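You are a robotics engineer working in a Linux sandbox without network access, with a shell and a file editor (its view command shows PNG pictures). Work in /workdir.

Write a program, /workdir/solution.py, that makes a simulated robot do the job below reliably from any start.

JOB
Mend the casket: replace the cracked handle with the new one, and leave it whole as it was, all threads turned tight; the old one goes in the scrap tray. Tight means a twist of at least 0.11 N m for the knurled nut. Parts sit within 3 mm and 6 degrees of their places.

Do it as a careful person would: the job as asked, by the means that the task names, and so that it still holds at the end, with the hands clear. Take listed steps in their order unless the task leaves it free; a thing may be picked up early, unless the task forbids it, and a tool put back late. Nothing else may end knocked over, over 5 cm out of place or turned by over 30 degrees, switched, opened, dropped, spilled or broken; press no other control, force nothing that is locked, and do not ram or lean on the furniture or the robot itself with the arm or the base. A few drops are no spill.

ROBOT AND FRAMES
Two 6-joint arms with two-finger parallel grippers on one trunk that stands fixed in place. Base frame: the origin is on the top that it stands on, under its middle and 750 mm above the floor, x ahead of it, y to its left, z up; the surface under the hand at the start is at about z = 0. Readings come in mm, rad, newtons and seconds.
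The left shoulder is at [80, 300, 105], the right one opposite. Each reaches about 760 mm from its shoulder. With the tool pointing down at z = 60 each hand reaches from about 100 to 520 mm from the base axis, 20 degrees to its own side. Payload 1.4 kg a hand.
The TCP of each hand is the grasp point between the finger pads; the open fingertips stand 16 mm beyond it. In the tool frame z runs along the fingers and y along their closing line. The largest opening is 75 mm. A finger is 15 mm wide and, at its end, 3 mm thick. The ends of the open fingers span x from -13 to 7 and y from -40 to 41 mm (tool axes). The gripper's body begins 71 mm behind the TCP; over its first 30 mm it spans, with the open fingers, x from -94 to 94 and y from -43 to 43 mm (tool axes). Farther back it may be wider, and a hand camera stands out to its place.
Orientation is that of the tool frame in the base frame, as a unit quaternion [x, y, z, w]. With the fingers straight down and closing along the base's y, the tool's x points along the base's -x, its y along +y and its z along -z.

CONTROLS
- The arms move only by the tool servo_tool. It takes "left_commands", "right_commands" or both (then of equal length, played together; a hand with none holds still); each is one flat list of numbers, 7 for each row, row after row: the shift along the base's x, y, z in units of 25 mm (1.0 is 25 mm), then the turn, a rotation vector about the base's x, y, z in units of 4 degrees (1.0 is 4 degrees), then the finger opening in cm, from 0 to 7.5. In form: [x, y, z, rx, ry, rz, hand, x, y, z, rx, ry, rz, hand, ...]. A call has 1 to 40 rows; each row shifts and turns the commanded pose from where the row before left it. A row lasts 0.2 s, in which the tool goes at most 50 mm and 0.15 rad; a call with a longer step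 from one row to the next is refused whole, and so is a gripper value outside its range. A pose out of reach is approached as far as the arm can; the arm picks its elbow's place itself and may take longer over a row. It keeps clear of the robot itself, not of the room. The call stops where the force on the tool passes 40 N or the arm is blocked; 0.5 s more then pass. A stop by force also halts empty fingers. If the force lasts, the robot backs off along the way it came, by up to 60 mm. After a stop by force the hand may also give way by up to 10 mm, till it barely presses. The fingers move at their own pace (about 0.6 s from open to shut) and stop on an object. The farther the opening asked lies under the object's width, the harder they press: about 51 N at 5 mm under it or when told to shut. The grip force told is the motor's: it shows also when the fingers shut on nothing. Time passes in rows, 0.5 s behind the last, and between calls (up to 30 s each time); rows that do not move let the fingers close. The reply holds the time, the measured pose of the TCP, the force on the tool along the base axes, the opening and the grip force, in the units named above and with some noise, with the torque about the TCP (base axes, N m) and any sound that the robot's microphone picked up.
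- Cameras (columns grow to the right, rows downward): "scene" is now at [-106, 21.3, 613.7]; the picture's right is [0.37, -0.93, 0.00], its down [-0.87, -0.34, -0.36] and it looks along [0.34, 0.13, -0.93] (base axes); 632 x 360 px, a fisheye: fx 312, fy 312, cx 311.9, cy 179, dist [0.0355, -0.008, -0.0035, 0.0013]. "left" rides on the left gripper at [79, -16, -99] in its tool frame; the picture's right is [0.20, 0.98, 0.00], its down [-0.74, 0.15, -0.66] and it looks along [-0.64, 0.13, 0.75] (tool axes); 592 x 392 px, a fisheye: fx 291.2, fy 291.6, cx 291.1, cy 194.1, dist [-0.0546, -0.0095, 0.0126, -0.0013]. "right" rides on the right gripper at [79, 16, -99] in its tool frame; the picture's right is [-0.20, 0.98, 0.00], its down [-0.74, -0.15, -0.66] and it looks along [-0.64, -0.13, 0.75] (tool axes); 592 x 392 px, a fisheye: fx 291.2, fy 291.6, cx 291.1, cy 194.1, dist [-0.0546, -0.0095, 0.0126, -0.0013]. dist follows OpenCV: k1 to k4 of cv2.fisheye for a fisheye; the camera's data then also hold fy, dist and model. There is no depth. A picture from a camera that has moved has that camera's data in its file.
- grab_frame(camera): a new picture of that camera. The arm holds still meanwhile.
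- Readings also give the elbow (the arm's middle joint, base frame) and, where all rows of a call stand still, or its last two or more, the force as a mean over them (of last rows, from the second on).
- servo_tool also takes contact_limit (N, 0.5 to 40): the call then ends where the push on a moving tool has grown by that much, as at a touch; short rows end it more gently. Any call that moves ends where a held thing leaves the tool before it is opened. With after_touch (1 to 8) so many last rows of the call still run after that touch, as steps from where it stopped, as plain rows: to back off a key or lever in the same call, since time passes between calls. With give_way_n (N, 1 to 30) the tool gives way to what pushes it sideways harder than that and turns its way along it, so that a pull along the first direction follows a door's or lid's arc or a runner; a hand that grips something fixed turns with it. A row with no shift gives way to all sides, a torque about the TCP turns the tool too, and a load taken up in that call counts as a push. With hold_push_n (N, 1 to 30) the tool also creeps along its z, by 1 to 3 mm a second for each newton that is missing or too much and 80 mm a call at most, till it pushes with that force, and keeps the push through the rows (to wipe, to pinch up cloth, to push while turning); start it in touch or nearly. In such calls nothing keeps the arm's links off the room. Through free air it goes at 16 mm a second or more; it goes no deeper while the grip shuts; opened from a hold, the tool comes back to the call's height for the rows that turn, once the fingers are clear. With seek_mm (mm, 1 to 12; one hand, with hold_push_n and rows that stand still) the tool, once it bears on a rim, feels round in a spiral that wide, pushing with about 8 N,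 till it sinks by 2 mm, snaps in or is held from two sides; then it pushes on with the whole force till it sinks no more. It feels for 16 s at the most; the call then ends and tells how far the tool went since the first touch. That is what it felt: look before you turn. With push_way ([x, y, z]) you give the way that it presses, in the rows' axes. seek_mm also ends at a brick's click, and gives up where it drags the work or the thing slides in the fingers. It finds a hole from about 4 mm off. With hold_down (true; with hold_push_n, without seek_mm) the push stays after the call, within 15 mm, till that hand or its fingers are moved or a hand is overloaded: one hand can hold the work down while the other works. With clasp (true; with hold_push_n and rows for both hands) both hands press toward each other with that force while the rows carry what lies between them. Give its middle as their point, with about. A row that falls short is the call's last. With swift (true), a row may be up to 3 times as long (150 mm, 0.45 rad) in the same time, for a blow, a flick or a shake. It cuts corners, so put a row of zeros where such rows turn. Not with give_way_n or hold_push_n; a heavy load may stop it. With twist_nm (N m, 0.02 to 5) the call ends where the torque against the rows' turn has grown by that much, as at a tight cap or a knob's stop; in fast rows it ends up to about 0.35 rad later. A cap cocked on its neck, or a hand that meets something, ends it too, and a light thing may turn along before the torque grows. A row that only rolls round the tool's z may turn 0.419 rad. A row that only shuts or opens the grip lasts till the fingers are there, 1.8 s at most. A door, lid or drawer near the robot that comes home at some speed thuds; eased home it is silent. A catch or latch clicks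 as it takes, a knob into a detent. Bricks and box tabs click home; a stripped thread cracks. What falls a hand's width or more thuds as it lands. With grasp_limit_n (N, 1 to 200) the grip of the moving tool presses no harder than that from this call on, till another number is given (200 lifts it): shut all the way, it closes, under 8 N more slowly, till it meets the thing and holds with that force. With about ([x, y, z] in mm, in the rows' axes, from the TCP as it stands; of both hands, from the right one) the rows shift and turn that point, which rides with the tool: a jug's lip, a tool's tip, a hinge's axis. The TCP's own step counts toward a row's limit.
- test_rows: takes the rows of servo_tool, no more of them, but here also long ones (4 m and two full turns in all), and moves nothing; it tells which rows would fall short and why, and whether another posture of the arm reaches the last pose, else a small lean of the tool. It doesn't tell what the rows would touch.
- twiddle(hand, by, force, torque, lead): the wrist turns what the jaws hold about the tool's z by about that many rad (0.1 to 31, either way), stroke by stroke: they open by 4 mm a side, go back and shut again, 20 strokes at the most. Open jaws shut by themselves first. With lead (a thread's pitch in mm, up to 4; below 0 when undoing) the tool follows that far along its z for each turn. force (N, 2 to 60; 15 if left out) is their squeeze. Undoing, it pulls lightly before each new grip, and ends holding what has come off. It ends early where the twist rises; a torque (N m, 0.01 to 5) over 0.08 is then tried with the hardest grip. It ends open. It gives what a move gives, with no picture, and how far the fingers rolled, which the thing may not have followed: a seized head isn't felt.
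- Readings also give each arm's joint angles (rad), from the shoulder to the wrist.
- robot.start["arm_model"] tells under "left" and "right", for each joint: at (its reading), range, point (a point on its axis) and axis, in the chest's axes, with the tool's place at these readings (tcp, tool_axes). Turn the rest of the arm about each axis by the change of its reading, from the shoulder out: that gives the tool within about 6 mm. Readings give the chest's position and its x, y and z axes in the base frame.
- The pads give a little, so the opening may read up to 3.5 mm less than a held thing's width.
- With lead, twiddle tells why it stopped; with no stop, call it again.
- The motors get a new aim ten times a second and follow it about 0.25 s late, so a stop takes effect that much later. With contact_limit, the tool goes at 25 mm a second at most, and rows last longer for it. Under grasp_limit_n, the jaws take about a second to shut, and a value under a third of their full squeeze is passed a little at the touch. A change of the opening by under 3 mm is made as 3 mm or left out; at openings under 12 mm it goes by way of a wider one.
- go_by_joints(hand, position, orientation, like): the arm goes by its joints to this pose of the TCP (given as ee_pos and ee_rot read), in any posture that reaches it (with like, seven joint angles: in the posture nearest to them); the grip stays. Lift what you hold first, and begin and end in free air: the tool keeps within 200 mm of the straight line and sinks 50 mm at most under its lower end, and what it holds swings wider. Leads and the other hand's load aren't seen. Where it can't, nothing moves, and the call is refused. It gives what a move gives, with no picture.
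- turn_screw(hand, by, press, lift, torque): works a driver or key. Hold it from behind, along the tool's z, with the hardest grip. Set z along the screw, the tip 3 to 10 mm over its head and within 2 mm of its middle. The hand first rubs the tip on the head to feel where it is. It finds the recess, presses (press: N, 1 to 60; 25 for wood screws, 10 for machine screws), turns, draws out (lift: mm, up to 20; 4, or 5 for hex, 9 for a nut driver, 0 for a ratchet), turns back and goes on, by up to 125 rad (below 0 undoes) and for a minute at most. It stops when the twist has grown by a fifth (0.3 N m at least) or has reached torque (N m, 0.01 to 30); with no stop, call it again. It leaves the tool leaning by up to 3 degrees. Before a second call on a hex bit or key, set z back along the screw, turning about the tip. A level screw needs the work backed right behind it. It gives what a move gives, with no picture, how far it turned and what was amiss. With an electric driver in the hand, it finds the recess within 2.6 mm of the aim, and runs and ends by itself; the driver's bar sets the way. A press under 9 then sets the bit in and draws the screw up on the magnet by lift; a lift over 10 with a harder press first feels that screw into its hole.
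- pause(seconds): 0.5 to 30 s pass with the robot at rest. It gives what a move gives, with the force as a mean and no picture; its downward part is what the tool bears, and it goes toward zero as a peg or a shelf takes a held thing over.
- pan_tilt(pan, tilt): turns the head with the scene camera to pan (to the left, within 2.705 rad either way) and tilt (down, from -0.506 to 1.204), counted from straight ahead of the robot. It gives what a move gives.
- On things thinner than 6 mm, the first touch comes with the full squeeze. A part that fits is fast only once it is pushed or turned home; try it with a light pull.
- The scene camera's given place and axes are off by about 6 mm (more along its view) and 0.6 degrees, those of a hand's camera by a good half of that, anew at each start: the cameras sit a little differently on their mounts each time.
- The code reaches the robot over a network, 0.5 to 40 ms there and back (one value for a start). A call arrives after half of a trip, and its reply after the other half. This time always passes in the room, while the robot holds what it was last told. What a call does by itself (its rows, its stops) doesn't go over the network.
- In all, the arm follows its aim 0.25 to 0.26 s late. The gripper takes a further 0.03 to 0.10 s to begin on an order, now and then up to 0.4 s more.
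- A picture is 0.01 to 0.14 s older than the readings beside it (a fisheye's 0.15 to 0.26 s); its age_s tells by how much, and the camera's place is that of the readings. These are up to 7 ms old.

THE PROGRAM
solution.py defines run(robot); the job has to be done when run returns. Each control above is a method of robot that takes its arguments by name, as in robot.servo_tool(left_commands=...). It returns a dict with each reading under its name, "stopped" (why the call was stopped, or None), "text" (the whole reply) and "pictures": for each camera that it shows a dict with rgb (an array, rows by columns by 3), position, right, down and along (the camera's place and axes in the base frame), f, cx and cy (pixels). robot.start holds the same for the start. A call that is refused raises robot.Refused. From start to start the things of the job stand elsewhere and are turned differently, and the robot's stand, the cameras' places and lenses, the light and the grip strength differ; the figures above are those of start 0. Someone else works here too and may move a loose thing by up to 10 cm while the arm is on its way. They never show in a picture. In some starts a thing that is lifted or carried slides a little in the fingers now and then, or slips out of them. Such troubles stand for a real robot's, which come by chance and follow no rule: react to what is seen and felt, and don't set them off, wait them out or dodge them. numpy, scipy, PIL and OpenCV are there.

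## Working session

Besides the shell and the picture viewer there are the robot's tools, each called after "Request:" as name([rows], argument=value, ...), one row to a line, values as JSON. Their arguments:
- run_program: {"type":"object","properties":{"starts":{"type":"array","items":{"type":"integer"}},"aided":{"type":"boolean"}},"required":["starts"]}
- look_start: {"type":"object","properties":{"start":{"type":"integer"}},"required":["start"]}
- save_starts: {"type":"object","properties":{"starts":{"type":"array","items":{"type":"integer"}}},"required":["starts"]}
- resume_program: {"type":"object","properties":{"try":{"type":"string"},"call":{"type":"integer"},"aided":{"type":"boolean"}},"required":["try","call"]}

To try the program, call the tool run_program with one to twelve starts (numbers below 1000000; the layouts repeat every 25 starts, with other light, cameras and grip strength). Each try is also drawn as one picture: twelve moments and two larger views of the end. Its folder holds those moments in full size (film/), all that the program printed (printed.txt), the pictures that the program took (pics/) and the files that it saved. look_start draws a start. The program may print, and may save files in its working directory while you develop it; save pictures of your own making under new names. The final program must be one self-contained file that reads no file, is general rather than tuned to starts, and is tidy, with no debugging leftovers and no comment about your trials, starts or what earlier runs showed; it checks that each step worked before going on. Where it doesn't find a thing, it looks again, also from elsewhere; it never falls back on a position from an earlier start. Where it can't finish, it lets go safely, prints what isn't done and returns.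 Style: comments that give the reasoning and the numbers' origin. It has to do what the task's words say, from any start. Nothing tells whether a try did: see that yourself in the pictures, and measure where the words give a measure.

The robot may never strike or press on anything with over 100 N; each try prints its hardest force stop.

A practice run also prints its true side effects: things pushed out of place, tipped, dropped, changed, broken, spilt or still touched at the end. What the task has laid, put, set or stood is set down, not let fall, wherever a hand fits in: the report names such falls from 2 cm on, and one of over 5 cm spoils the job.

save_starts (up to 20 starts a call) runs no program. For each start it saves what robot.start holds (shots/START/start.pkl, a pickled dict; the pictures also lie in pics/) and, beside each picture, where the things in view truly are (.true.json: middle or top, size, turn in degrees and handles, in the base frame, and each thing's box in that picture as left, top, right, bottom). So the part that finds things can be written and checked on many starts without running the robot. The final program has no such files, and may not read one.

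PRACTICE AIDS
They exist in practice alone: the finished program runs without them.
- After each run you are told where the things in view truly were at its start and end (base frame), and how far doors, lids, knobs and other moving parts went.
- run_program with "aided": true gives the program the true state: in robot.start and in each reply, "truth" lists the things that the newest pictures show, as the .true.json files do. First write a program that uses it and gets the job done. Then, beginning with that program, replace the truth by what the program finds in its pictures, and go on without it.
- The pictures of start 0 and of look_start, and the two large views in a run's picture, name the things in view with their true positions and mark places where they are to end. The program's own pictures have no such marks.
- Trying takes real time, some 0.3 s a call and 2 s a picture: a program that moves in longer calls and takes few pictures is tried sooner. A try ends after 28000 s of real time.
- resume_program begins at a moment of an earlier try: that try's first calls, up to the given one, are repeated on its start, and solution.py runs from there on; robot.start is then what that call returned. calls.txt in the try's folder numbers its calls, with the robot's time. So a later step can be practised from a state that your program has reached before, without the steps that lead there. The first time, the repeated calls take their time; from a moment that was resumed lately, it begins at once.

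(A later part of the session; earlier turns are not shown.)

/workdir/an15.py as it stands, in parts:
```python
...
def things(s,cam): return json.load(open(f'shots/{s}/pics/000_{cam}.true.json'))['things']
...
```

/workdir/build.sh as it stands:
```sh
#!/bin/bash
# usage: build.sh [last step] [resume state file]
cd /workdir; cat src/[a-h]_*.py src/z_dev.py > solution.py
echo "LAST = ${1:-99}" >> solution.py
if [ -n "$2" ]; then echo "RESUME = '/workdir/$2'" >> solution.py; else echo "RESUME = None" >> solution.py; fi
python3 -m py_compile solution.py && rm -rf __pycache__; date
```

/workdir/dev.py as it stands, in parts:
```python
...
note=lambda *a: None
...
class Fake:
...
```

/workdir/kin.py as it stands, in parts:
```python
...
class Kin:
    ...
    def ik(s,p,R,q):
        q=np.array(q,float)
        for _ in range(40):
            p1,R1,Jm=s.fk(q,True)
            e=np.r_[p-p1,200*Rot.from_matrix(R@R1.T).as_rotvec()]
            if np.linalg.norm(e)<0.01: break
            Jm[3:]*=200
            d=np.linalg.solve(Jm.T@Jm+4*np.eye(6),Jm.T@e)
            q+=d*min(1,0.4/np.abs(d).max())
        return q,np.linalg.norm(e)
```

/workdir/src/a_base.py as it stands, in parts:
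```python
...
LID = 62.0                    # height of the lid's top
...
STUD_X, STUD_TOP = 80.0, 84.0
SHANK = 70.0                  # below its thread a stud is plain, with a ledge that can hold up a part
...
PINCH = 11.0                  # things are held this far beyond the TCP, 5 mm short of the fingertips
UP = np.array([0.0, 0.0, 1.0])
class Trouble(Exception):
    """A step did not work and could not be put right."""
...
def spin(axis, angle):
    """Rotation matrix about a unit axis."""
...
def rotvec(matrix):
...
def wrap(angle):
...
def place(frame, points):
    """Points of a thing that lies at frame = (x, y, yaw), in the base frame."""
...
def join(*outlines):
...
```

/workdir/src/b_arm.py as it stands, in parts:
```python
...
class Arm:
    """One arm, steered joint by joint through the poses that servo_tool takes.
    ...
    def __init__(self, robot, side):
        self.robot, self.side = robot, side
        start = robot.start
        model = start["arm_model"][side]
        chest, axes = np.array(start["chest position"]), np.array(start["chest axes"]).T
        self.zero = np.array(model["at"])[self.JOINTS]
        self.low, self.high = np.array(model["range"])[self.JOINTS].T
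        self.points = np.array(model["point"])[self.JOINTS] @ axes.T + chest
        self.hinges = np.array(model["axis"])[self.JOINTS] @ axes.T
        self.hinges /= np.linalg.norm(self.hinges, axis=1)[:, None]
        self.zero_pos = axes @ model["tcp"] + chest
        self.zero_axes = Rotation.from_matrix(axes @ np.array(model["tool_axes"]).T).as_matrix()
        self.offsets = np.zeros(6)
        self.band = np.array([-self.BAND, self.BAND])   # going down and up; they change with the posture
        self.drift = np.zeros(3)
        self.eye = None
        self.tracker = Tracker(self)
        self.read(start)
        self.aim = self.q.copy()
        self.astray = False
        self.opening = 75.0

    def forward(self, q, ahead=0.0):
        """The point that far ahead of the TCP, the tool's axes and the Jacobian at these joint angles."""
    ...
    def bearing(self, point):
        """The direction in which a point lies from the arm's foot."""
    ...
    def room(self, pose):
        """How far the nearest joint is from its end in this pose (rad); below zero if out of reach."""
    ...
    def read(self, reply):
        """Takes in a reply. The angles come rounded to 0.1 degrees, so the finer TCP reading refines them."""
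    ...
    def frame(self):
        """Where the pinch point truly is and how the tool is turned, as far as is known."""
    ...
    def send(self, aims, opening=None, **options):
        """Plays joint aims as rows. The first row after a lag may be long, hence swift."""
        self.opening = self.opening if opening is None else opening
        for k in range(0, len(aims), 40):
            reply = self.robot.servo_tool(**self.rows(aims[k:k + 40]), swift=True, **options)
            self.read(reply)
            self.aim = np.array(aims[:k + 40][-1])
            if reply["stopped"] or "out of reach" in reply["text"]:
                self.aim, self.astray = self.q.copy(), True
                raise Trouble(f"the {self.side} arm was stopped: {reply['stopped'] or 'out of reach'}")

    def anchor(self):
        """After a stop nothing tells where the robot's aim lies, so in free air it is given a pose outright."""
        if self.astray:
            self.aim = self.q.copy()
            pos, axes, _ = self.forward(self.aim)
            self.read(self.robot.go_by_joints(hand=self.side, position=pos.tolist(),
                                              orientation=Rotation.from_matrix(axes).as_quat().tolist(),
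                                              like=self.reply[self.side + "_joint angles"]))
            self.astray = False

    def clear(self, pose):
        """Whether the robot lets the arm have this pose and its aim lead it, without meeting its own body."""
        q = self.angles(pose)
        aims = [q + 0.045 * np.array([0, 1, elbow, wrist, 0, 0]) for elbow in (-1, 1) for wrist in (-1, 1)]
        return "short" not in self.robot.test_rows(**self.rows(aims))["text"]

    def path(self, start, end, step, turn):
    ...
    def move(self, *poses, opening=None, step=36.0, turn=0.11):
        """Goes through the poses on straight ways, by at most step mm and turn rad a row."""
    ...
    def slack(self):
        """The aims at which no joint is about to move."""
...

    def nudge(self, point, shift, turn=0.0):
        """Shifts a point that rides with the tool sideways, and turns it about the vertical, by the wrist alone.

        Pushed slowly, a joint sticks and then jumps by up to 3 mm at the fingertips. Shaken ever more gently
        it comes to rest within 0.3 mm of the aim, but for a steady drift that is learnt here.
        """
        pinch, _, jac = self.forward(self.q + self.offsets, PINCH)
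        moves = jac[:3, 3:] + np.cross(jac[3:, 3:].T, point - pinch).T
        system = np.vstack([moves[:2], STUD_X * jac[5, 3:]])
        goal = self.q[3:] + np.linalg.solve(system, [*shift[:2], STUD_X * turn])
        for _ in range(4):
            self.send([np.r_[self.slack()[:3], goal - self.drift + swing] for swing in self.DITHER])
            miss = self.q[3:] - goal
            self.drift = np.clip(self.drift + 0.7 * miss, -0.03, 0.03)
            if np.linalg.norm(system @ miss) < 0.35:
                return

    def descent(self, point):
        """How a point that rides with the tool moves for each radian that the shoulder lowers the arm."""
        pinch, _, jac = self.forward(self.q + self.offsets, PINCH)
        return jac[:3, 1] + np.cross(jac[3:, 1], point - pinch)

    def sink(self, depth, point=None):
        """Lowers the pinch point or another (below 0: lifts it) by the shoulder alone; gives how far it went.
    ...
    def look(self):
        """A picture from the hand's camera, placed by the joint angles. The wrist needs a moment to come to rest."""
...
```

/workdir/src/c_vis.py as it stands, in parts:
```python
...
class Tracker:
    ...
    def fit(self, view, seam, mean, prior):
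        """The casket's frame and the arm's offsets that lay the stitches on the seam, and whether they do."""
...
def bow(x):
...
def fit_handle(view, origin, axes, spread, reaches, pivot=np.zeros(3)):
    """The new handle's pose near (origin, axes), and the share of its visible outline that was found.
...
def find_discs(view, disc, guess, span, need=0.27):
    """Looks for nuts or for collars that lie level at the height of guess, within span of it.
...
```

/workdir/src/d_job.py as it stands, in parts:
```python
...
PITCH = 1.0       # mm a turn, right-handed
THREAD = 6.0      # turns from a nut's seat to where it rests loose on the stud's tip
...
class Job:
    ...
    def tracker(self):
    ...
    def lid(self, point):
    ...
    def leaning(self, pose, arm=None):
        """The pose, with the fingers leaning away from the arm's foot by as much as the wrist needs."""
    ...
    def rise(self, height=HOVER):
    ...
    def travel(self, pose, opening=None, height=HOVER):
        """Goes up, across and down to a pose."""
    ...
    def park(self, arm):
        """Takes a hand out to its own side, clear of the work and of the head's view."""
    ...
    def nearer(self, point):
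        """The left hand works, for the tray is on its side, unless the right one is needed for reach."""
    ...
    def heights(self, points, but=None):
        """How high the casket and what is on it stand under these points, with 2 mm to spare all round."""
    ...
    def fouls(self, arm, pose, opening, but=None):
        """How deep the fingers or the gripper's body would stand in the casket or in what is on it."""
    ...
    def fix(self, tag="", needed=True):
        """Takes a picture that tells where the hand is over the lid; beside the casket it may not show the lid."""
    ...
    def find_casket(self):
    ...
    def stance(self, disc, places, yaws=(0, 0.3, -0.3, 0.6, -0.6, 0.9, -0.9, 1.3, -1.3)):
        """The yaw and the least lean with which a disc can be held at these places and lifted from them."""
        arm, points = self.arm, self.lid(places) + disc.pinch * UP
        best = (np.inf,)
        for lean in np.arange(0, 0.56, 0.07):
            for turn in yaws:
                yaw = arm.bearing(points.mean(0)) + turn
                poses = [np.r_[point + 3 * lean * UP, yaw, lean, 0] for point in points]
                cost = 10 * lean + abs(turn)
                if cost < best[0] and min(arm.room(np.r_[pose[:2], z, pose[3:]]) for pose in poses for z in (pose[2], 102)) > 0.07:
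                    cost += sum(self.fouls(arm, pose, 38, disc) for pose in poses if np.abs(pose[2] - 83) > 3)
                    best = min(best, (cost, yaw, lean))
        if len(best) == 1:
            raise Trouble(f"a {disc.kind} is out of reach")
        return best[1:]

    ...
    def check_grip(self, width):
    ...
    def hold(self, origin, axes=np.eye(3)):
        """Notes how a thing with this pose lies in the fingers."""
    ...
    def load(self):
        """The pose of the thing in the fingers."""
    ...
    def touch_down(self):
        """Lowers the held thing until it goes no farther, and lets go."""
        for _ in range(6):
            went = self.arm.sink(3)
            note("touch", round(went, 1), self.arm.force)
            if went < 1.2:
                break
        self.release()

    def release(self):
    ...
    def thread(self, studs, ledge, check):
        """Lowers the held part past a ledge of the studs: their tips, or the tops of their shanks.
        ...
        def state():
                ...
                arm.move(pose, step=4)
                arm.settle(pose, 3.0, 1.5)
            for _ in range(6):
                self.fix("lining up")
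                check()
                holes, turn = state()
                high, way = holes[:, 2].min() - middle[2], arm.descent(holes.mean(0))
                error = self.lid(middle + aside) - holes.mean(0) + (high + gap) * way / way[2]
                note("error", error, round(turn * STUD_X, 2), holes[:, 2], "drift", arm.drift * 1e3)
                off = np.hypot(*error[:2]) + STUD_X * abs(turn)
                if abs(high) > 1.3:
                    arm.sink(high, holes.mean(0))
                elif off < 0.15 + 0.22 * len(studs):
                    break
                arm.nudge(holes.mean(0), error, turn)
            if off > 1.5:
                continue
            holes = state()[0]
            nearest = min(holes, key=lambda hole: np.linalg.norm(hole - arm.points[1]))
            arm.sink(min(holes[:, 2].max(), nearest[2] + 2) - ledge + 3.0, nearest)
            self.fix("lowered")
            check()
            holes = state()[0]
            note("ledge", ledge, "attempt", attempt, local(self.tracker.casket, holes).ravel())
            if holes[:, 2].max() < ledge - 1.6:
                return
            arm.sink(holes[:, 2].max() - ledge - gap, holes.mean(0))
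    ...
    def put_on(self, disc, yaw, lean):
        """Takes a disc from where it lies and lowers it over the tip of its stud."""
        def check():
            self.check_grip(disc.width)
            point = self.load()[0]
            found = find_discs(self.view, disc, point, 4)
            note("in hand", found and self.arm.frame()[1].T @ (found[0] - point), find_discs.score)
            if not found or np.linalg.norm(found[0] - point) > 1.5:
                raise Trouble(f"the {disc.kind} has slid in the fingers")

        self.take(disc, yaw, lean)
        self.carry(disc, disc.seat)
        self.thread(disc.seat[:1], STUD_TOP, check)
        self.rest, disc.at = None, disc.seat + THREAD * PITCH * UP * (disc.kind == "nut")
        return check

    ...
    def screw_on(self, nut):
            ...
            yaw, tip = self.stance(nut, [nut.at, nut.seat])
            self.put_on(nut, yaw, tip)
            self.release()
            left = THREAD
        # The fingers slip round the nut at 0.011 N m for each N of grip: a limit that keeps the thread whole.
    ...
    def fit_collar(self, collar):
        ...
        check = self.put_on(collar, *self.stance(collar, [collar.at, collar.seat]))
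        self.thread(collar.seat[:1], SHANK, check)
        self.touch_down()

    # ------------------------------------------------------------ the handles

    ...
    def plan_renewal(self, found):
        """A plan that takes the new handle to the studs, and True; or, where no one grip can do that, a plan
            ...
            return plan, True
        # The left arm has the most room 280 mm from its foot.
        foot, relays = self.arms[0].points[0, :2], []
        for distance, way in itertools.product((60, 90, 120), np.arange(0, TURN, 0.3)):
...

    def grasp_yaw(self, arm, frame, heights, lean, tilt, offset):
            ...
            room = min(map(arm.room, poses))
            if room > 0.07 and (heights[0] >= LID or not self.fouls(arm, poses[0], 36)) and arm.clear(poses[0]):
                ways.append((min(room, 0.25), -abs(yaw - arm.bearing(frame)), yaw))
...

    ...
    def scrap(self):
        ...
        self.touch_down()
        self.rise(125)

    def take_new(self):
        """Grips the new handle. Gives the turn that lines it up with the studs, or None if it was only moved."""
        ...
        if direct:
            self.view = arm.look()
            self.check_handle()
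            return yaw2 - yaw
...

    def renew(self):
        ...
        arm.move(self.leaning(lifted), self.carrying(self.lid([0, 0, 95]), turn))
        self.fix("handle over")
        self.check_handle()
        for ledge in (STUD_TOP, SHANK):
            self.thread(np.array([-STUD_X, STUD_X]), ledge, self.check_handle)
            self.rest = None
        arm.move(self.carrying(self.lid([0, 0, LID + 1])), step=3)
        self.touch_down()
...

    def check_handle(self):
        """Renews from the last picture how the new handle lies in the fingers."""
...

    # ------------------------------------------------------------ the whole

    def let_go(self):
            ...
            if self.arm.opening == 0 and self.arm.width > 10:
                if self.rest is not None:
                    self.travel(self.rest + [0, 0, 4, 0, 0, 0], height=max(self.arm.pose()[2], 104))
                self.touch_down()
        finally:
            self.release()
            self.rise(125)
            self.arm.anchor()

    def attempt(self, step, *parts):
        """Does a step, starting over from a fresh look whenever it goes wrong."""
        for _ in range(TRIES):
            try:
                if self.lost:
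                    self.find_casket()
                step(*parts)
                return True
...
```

```bash
cd /workdir && mkdir -p old/v4 && cp src/*.py old/v4/ && python3 - <<'E'
import re
p='src/b_arm.py'; s=open(p).read()
def rep(a,b):
    global s
    assert s.count(a)==1,(a,s.count(a)); s=s.replace(a,b)
rep("""        self.drift = np.zeros(3)
""","""        self.drift = np.array([0.004, 0.004, 0.003])    # rad: where the shaken wrist comes to rest beside its aim
""")
rep("""        self.astray = False
        self.opening""","""        self.opening""")
rep("""        for k in range(0, len(aims), 40):
""","""        aims = np.clip(aims, self.low + 0.03, self.high - 0.03)   # nearer to its end, a joint upsets the others
        for k in range(0, len(aims), 40):
""")
rep("""            self.aim = np.array(aims[:k + 40][-1])
            if reply["stopped"] or "out of reach" in reply["text"]:
                self.aim, self.astray = self.q.copy(), True
""","""            self.aim = aims[:k + 40][-1]
            if reply["stopped"] or "out of reach" in reply["text"]:
                self.anchor()
""")
a=s.index("    def anchor(self):"); b=s.index("    def clear(self, pose):")
s=s[:a]+'''    def anchor(self):
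        """Gives the robot the present pose outright, which moves the joints by 2 mrad at the most.

        Rows are relative and nothing tells where the robot's aim lies: after a stop it is unknown, and
        otherwise it strays by up to 1 mrad a call.
        """
        self.aim = self.q.copy()
        pos, axes, _ = self.forward(self.aim)
        try:
            self.read(self.robot.go_by_joints(hand=self.side, position=pos.tolist(),
                                              orientation=Rotation.from_matrix(axes).as_quat().tolist(),
                                              like=self.reply[self.side + "_joint angles"]))
        except self.robot.Refused as refusal:   # the readings still lead each move to its goal
            print(f"The {self.side} arm's aim stays as it is: {refusal}")

'''+s[b:]
a=s.index("    def nudge("); b=s.index("    def descent(")
s=s[:a]+'''    def nudge(self, point, shift, turn, free):
        """Shifts a point that rides with the tool sideways, and turns it about the vertical, by the wrist alone.

        Pushed slowly, a joint sticks and then jumps by up to 3 mm at the fingertips. Shaken ever more gently
        it comes to rest within 0.3 mm of the aim, but for a steady drift that is learnt while the tool is free.
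        """
        pinch, start = self.frame()
        rider, goal, drift = start.T @ (point - pinch), point + shift, self.drift
        self.anchor()
        big = self.slack()[:3]
        for k in range(4):
            pinch, axes, jac = self.forward(self.q + self.offsets, PINCH)
            error = np.r_[(goal - pinch - axes @ rider)[:2], STUD_X * (turn - rotvec(axes @ start.T)[2])]
            note("nudge", k, error, "drift", drift * 1e3)
            if k and np.linalg.norm(error) < 0.35:
                break
            moves = jac[:3, 3:] + np.cross(jac[3:, 3:].T, axes @ rider).T
            wrist = self.q[3:] + np.linalg.solve(np.vstack([moves[:2], STUD_X * jac[5, 3:]]), error)
            self.send([np.r_[big, wrist - drift + swing] for swing in self.DITHER])
            drift = np.clip(drift + 0.7 * (self.q[3:] - wrist), -0.03, 0.03)
        if free:
            self.drift = drift

'''+s[b:]
open(p,'w').write(s)

p='src/d_job.py'; s=open(p).read()
rep("""                arm.nudge(holes.mean(0), error, turn)
            if off > 1.5:
                continue
            holes = state()[0]
""","""                arm.nudge(holes.mean(0), error, turn, ledge == STUD_TOP)
            holes = state()[0]
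            if off > 1.5 or np.ptp(holes[:, 2]) > 3:
                continue
""")
rep("""holes[:, 2], "drift", arm.drift * 1e3)""","""holes[:, 2])""")
rep("find_discs(self.view, disc, point, 4)","find_discs(self.view, disc, point, 4, 0.15)")
a=s.index("    def check_handle("); b=s.index("    # ------------------------------------------------------------ the whole")
s=s[:a]+'''    def check_handle(self, afresh=False):
        """Renews from the last picture how the new handle lies in the fingers, where it swings rather easily."""
        self.check_grip(18.2)
        pinch, (origin, axes) = self.arm.frame()[0], self.load()
        pivot, fits = axes.T @ (pinch - origin), []
        for swing in (0, 0.08, -0.08, 0.16, -0.16):
            swung = axes @ spin((0, 1, 0), swing)
            fits.append(fit_handle(self.view, pinch - swung @ pivot, swung, [2, 1, 2, 0.04, 0.05, 0.02], (6, 3), pivot))
            if fits[-1][2] > 0.8:
                break
        origin, axes, share = max(fits, key=lambda fit: fit[2])
        if share < 0.6:   # right fits find 0.63 to 0.96 of the outline
            raise Trouble("the new handle has slid in the fingers")
        slide = axes.T @ (origin - pinch) + pivot
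        if not afresh and (np.abs(slide) < [1.2, 1, 3]).all():   # no more than one picture's scatter
            origin, axes, _ = fit_handle(self.view, pinch - axes @ pivot, axes, [0.02] * 3 + [0.04, 0.05, 0.02], (3,), pivot)
        self.hold(origin, axes)
        note("in hand", self.held[0], rotvec(self.held[1] @ np.diag([-1, 1, -1])) * 57.3, round(share, 2), slide)

'''+s[b:]
rep("""            self.view = arm.look()
            self.check_handle()""","""            self.view = arm.look()
            self.check_handle(True)""")
rep("""        self.fix("handle over")
        self.check_handle()""","""        self.fix("handle over")
        self.check_handle(True)""")
rep("""        # The left arm has the most room 280 mm from its foot.
""","""        self.park(self.arm)   # so that it isn't in the other arm's way
        # The left arm has the most room 280 mm from its foot.
""")
rep("""                if self.lost:
                    self.find_casket()
""","""                self.arm.anchor()
                if self.lost:
                    self.find_casket()
""")
rep("""            self.rise(125)
            self.arm.anchor()
""","""            self.rise(125)
""")
open(p,'w').write(s)
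E
cat > an44.py <<'E'
from dev import *
import sys
Arm.clear=lambda s,p: True
Job.park=lambda s,a: None
R=float(sys.argv[1])
for k in range(25):
    st=pickle.load(open(f'shots/{k}/start.pkl','rb')); job=Job(Fake(st))
    T={}
    for f in glob.glob(f'shots/{k}/pics/*.true.json'):
        d=json.load(open(f)); d=d if isinstance(d,list) else d.get('things',d)
        for t in d:
            if 'centre' in t: T[t['name']]=np.r_[t['centre'][:2],np.radians(t['yaw'])]
    c=T['green casket']; job.arm=job.nearer(c)
    for a in job.arms: a.tracker.state[:3]=c
    out=[]
    for d in job.nuts+job.collars:
        arm=job.arm; pts=job.lid([d.seat,d.shelf])+d.pinch*UP
        r=[]
        for need in (0.07,R):
            best=(np.inf,0,0)
            for lean in np.arange(0,0.56,0.07):
                for turn in (0, 0.3, -0.3, 0.6, -0.6, 0.9, -0.9, 1.3, -1.3):
                    yaw=arm.bearing(pts.mean(0))+turn; cost=10*lean+abs(turn)
                    if cost<best[0] and min(arm.room(np.r_[p[:2],z,yaw,lean,0]) for p in pts for z in (p[2],102))>0.07 and arm.room(np.r_[pts[0][:2],94,yaw,lean,0])>need: best=(cost,turn,lean)
            r.append(f'{best[2]:.2f}')
        out.append('/'.join(r))
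    print(k,job.arm.side[0],round(np.linalg.norm(c[:2]-job.arm.points[0,:2])),*out)
E
python3 an44.py 0.11
```

```text
0 l 227 0.00/0.00 0.00/0.00 0.00/0.00 0.00/0.00
1 l 372 0.14/0.14 0.00/0.00 0.14/0.14 0.00/0.00
2 l 304 0.00/0.00 0.00/0.00 0.00/0.00 0.00/0.00
3 l 282 0.00/0.00 0.00/0.00 0.00/0.00 0.00/0.00
4 l 316 0.00/0.00 0.00/0.00 0.00/0.00 0.00/0.00
5 l 268 0.00/0.00 0.00/0.00 0.00/0.00 0.00/0.00
6 l 329 0.07/0.07 0.00/0.00 0.07/0.07 0.00/0.00
7 l 328 0.07/0.07 0.00/0.00 0.00/0.00 0.00/0.00
8 l 343 0.07/0.07 0.00/0.00 0.00/0.00 0.00/0.00
9 l 408 0.21/0.21 0.07/0.07 0.21/0.21 0.00/0.00
10 l 266 0.00/0.00 0.00/0.00 0.00/0.00 0.00/0.00
11 l 399 0.21/0.21 0.07/0.07 0.21/0.21 0.00/0.00
12 l 356 0.14/0.14 0.00/0.00 0.07/0.07 0.00/0.00
13 l 239 0.00/0.00 0.00/0.00 0.00/0.00 0.00/0.00
14 l 355 0.07/0.07 0.07/0.07 0.00/0.00 0.00/0.00
15 l 360 0.07/0.07 0.07/0.07 0.00/0.00 0.00/0.00
16 l 316 0.00/0.00 0.00/0.00 0.00/0.00 0.00/0.00
17 l 268 0.00/0.00 0.00/0.00 0.00/0.00 0.00/0.00
18 l 358 0.07/0.07 0.07/0.07 0.00/0.00 0.00/0.00
19 l 234 0.00/0.00 0.00/0.00 0.00/0.00 0.00/0.00
20 l 280 0.00/0.00 0.00/0.00 0.00/0.00 0.00/0.00
21 l 371 0.14/0.14 0.00/0.00 0.14/0.14 0.00/0.00
22 l 318 0.00/0.00 0.00/0.00 0.00/0.00 0.00/0.00
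23 l 312 0.00/0.00 0.00/0.00 0.00/0.00 0.00/0.00
24 l 247 0.00/0.00 0.00/0.00 0.00/0.00 0.00/0.00
```

```bash
cd /workdir && cat > an45.py <<'E'
from dev import *
import sys
Arm.clear=lambda s,p: True
Job.park=lambda s,a: None
def mk(R):
    def grasp_yaw(self, arm, frame, heights, lean, tilt, offset):
        ways = []
        for flip in (0, np.pi):
            yaw = arm.bearing(frame) + wrap(frame[2] + flip - arm.bearing(frame))
            poses = [np.r_[place((*frame[:2], yaw), [offset, 0, z + bow(offset)[0]]), yaw, lean, tilt] for z in heights]
            room = min(map(arm.room, poses))
            if room > (R if heights[0]>=LID else 0.07) and (heights[0] >= LID or not self.fouls(arm, poses[0], 36)) and arm.clear(poses[0]):
                ways.append((min(room, 0.25), -abs(yaw - arm.bearing(frame)), yaw))
        return max(ways)[2] if ways else None
    return grasp_yaw
for k in range(25):
    st=pickle.load(open(f'shots/{k}/start.pkl','rb')); job=Job(Fake(st))
    T={}
    for f in glob.glob(f'shots/{k}/pics/*.true.json'):
        d=json.load(open(f)); d=d if isinstance(d,list) else d.get('things',d)
        for t in d:
            if 'centre' in t: T[t['name']]=np.r_[t['centre'][:2],np.radians(t['yaw'])]
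    c=T['green casket']; job.arm=job.nearer(c); job.things['tray']=[v for n,v in T.items() if 'tray' in n][0]
    for a in job.arms: a.tracker.state[:3]=c
    out=[]
    for R in (0.07,0.10):
        Job.grasp_yaw=mk(R)
        try:
            p,direct=job.plan_renewal(np.r_[T['new handle'],0]); out.append(f"{p[0].side[0]} {'D' if direct else 'relay'} lean {p[3]:.2f} tilt {p[4]:.2f}")
        except Trouble as e: out.append(str(e))
    print(k,' | '.join(out))
E
python3 an45.py
```

```text
0 l D lean 0.00 tilt 0.00 | l D lean 0.00 tilt 0.00
1 l D lean 0.20 tilt 0.00 | l D lean 0.20 tilt 0.00
2 l D lean 0.00 tilt 0.00 | l D lean 0.00 tilt 0.00
3 l D lean 0.00 tilt 0.00 | l D lean 0.00 tilt 0.00
4 l D lean 0.00 tilt 0.00 | l D lean 0.00 tilt 0.00
5 l D lean 0.00 tilt 0.00 | l D lean 0.00 tilt 0.00
6 l D lean 0.00 tilt 0.00 | l D lean 0.00 tilt 0.00
7 l D lean 0.00 tilt 0.00 | l D lean 0.00 tilt 0.00
8 l D lean 0.00 tilt 0.00 | l D lean 0.00 tilt 0.00
9 l D lean 0.10 tilt 0.00 | l D lean 0.10 tilt 0.00
10 l D lean 0.00 tilt 0.00 | l D lean 0.00 tilt 0.00
11 l D lean 0.10 tilt 0.00 | l D lean 0.10 tilt 0.00
12 l D lean 0.00 tilt 0.00 | l D lean 0.00 tilt 0.00
13 l D lean 0.00 tilt 0.00 | l D lean 0.00 tilt 0.00
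14 l D lean 0.10 tilt 0.00 | l D lean 0.10 tilt 0.00
15 l D lean 0.00 tilt 0.00 | l D lean 0.00 tilt 0.00
16 l D lean 0.00 tilt 0.00 | l D lean 0.00 tilt 0.00
17 l D lean 0.00 tilt 0.00 | l D lean 0.00 tilt 0.00
18 l D lean 0.00 tilt 0.00 | l D lean 0.00 tilt 0.00
19 l D lean 0.00 tilt 0.00 | l D lean 0.00 tilt 0.00
20 l D lean 0.20 tilt 0.00 | l D lean 0.20 tilt 0.00
21 l D lean 0.20 tilt 0.00 | l D lean 0.20 tilt 0.00
22 l D lean 0.00 tilt 0.00 | l D lean 0.00 tilt 0.00Traceback (most recent call last):
  File "/workdir/an45.py", line 23, in <module>
    c=T['green casket']; job.arm=job.nearer(c); job.things['tray']=[v for n,v in T.items() if 'tray' in n][0]
                                                                   ~~~~~~~~~~~~~~~~~~~~~~~~~~~~~~~~~~~~~~~^^^
IndexError: list index out of range
```

```bash
cd /workdir && python3 - <<'E'
p='src/d_job.py'; s=open(p).read()
def rep(a,b):
    global s
    assert s.count(a)==1,(a,s.count(a)); s=s.replace(a,b)
rep("for z in (pose[2], 102)) > 0.07:","for z in (pose[2], 102)) > 0.1:")
rep("if room > 0.07 and (heights[0] >= LID or not self.fouls(arm, poses[0], 36)) and arm.clear(poses[0]):",
    "on_lid = heights[0] >= LID\n            if (room > 0.1 if on_lid else room > 0.07 and not self.fouls(arm, poses[0], 36)) and arm.clear(poses[0]):")
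rep("""        for _ in range(6):
            went = self.arm.sink(3)""","""        for _ in range(40):
            went = self.arm.sink(3)""")
rep("        self.rest, disc.at = None, disc.seat + THREAD * PITCH * UP * (disc.kind == \"nut\")\n","")
rep("""            self.put_on(nut, yaw, tip)
            self.release()
            left = THREAD""","""            self.put_on(nut, yaw, tip)
            self.release()
            nut.at, left = nut.seat + THREAD * PITCH * UP, THREAD""")
rep("""        self.thread(collar.seat[:1], SHANK, check)
        self.touch_down()
""","""        self.thread(collar.seat[:1], SHANK, check)
        self.touch_down()
        collar.at = collar.seat.copy()
""")
rep("""            self.thread(np.array([-STUD_X, STUD_X]), ledge, self.check_handle)
            self.rest = None
""","""            self.thread(np.array([-STUD_X, STUD_X]), ledge, self.check_handle)
""")
rep("""                if self.rest is not None:
                    self.travel(self.rest + [0, 0, 4, 0, 0, 0], height=max(self.arm.pose()[2], 104))
""","""                if self.rest is not None:
                    pose = self.arm.pose()
                    self.arm.move(self.leaning(pose + [0, 0, np.clip(122 - pose[2], 0, 32), 0, 0, 0]), step=6)
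                    self.travel(self.rest + [0, 0, 5, 0, 0, 0], height=125)
""")
open(p,'w').write(s)
E
./build.sh
```

```text
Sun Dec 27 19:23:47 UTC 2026
```

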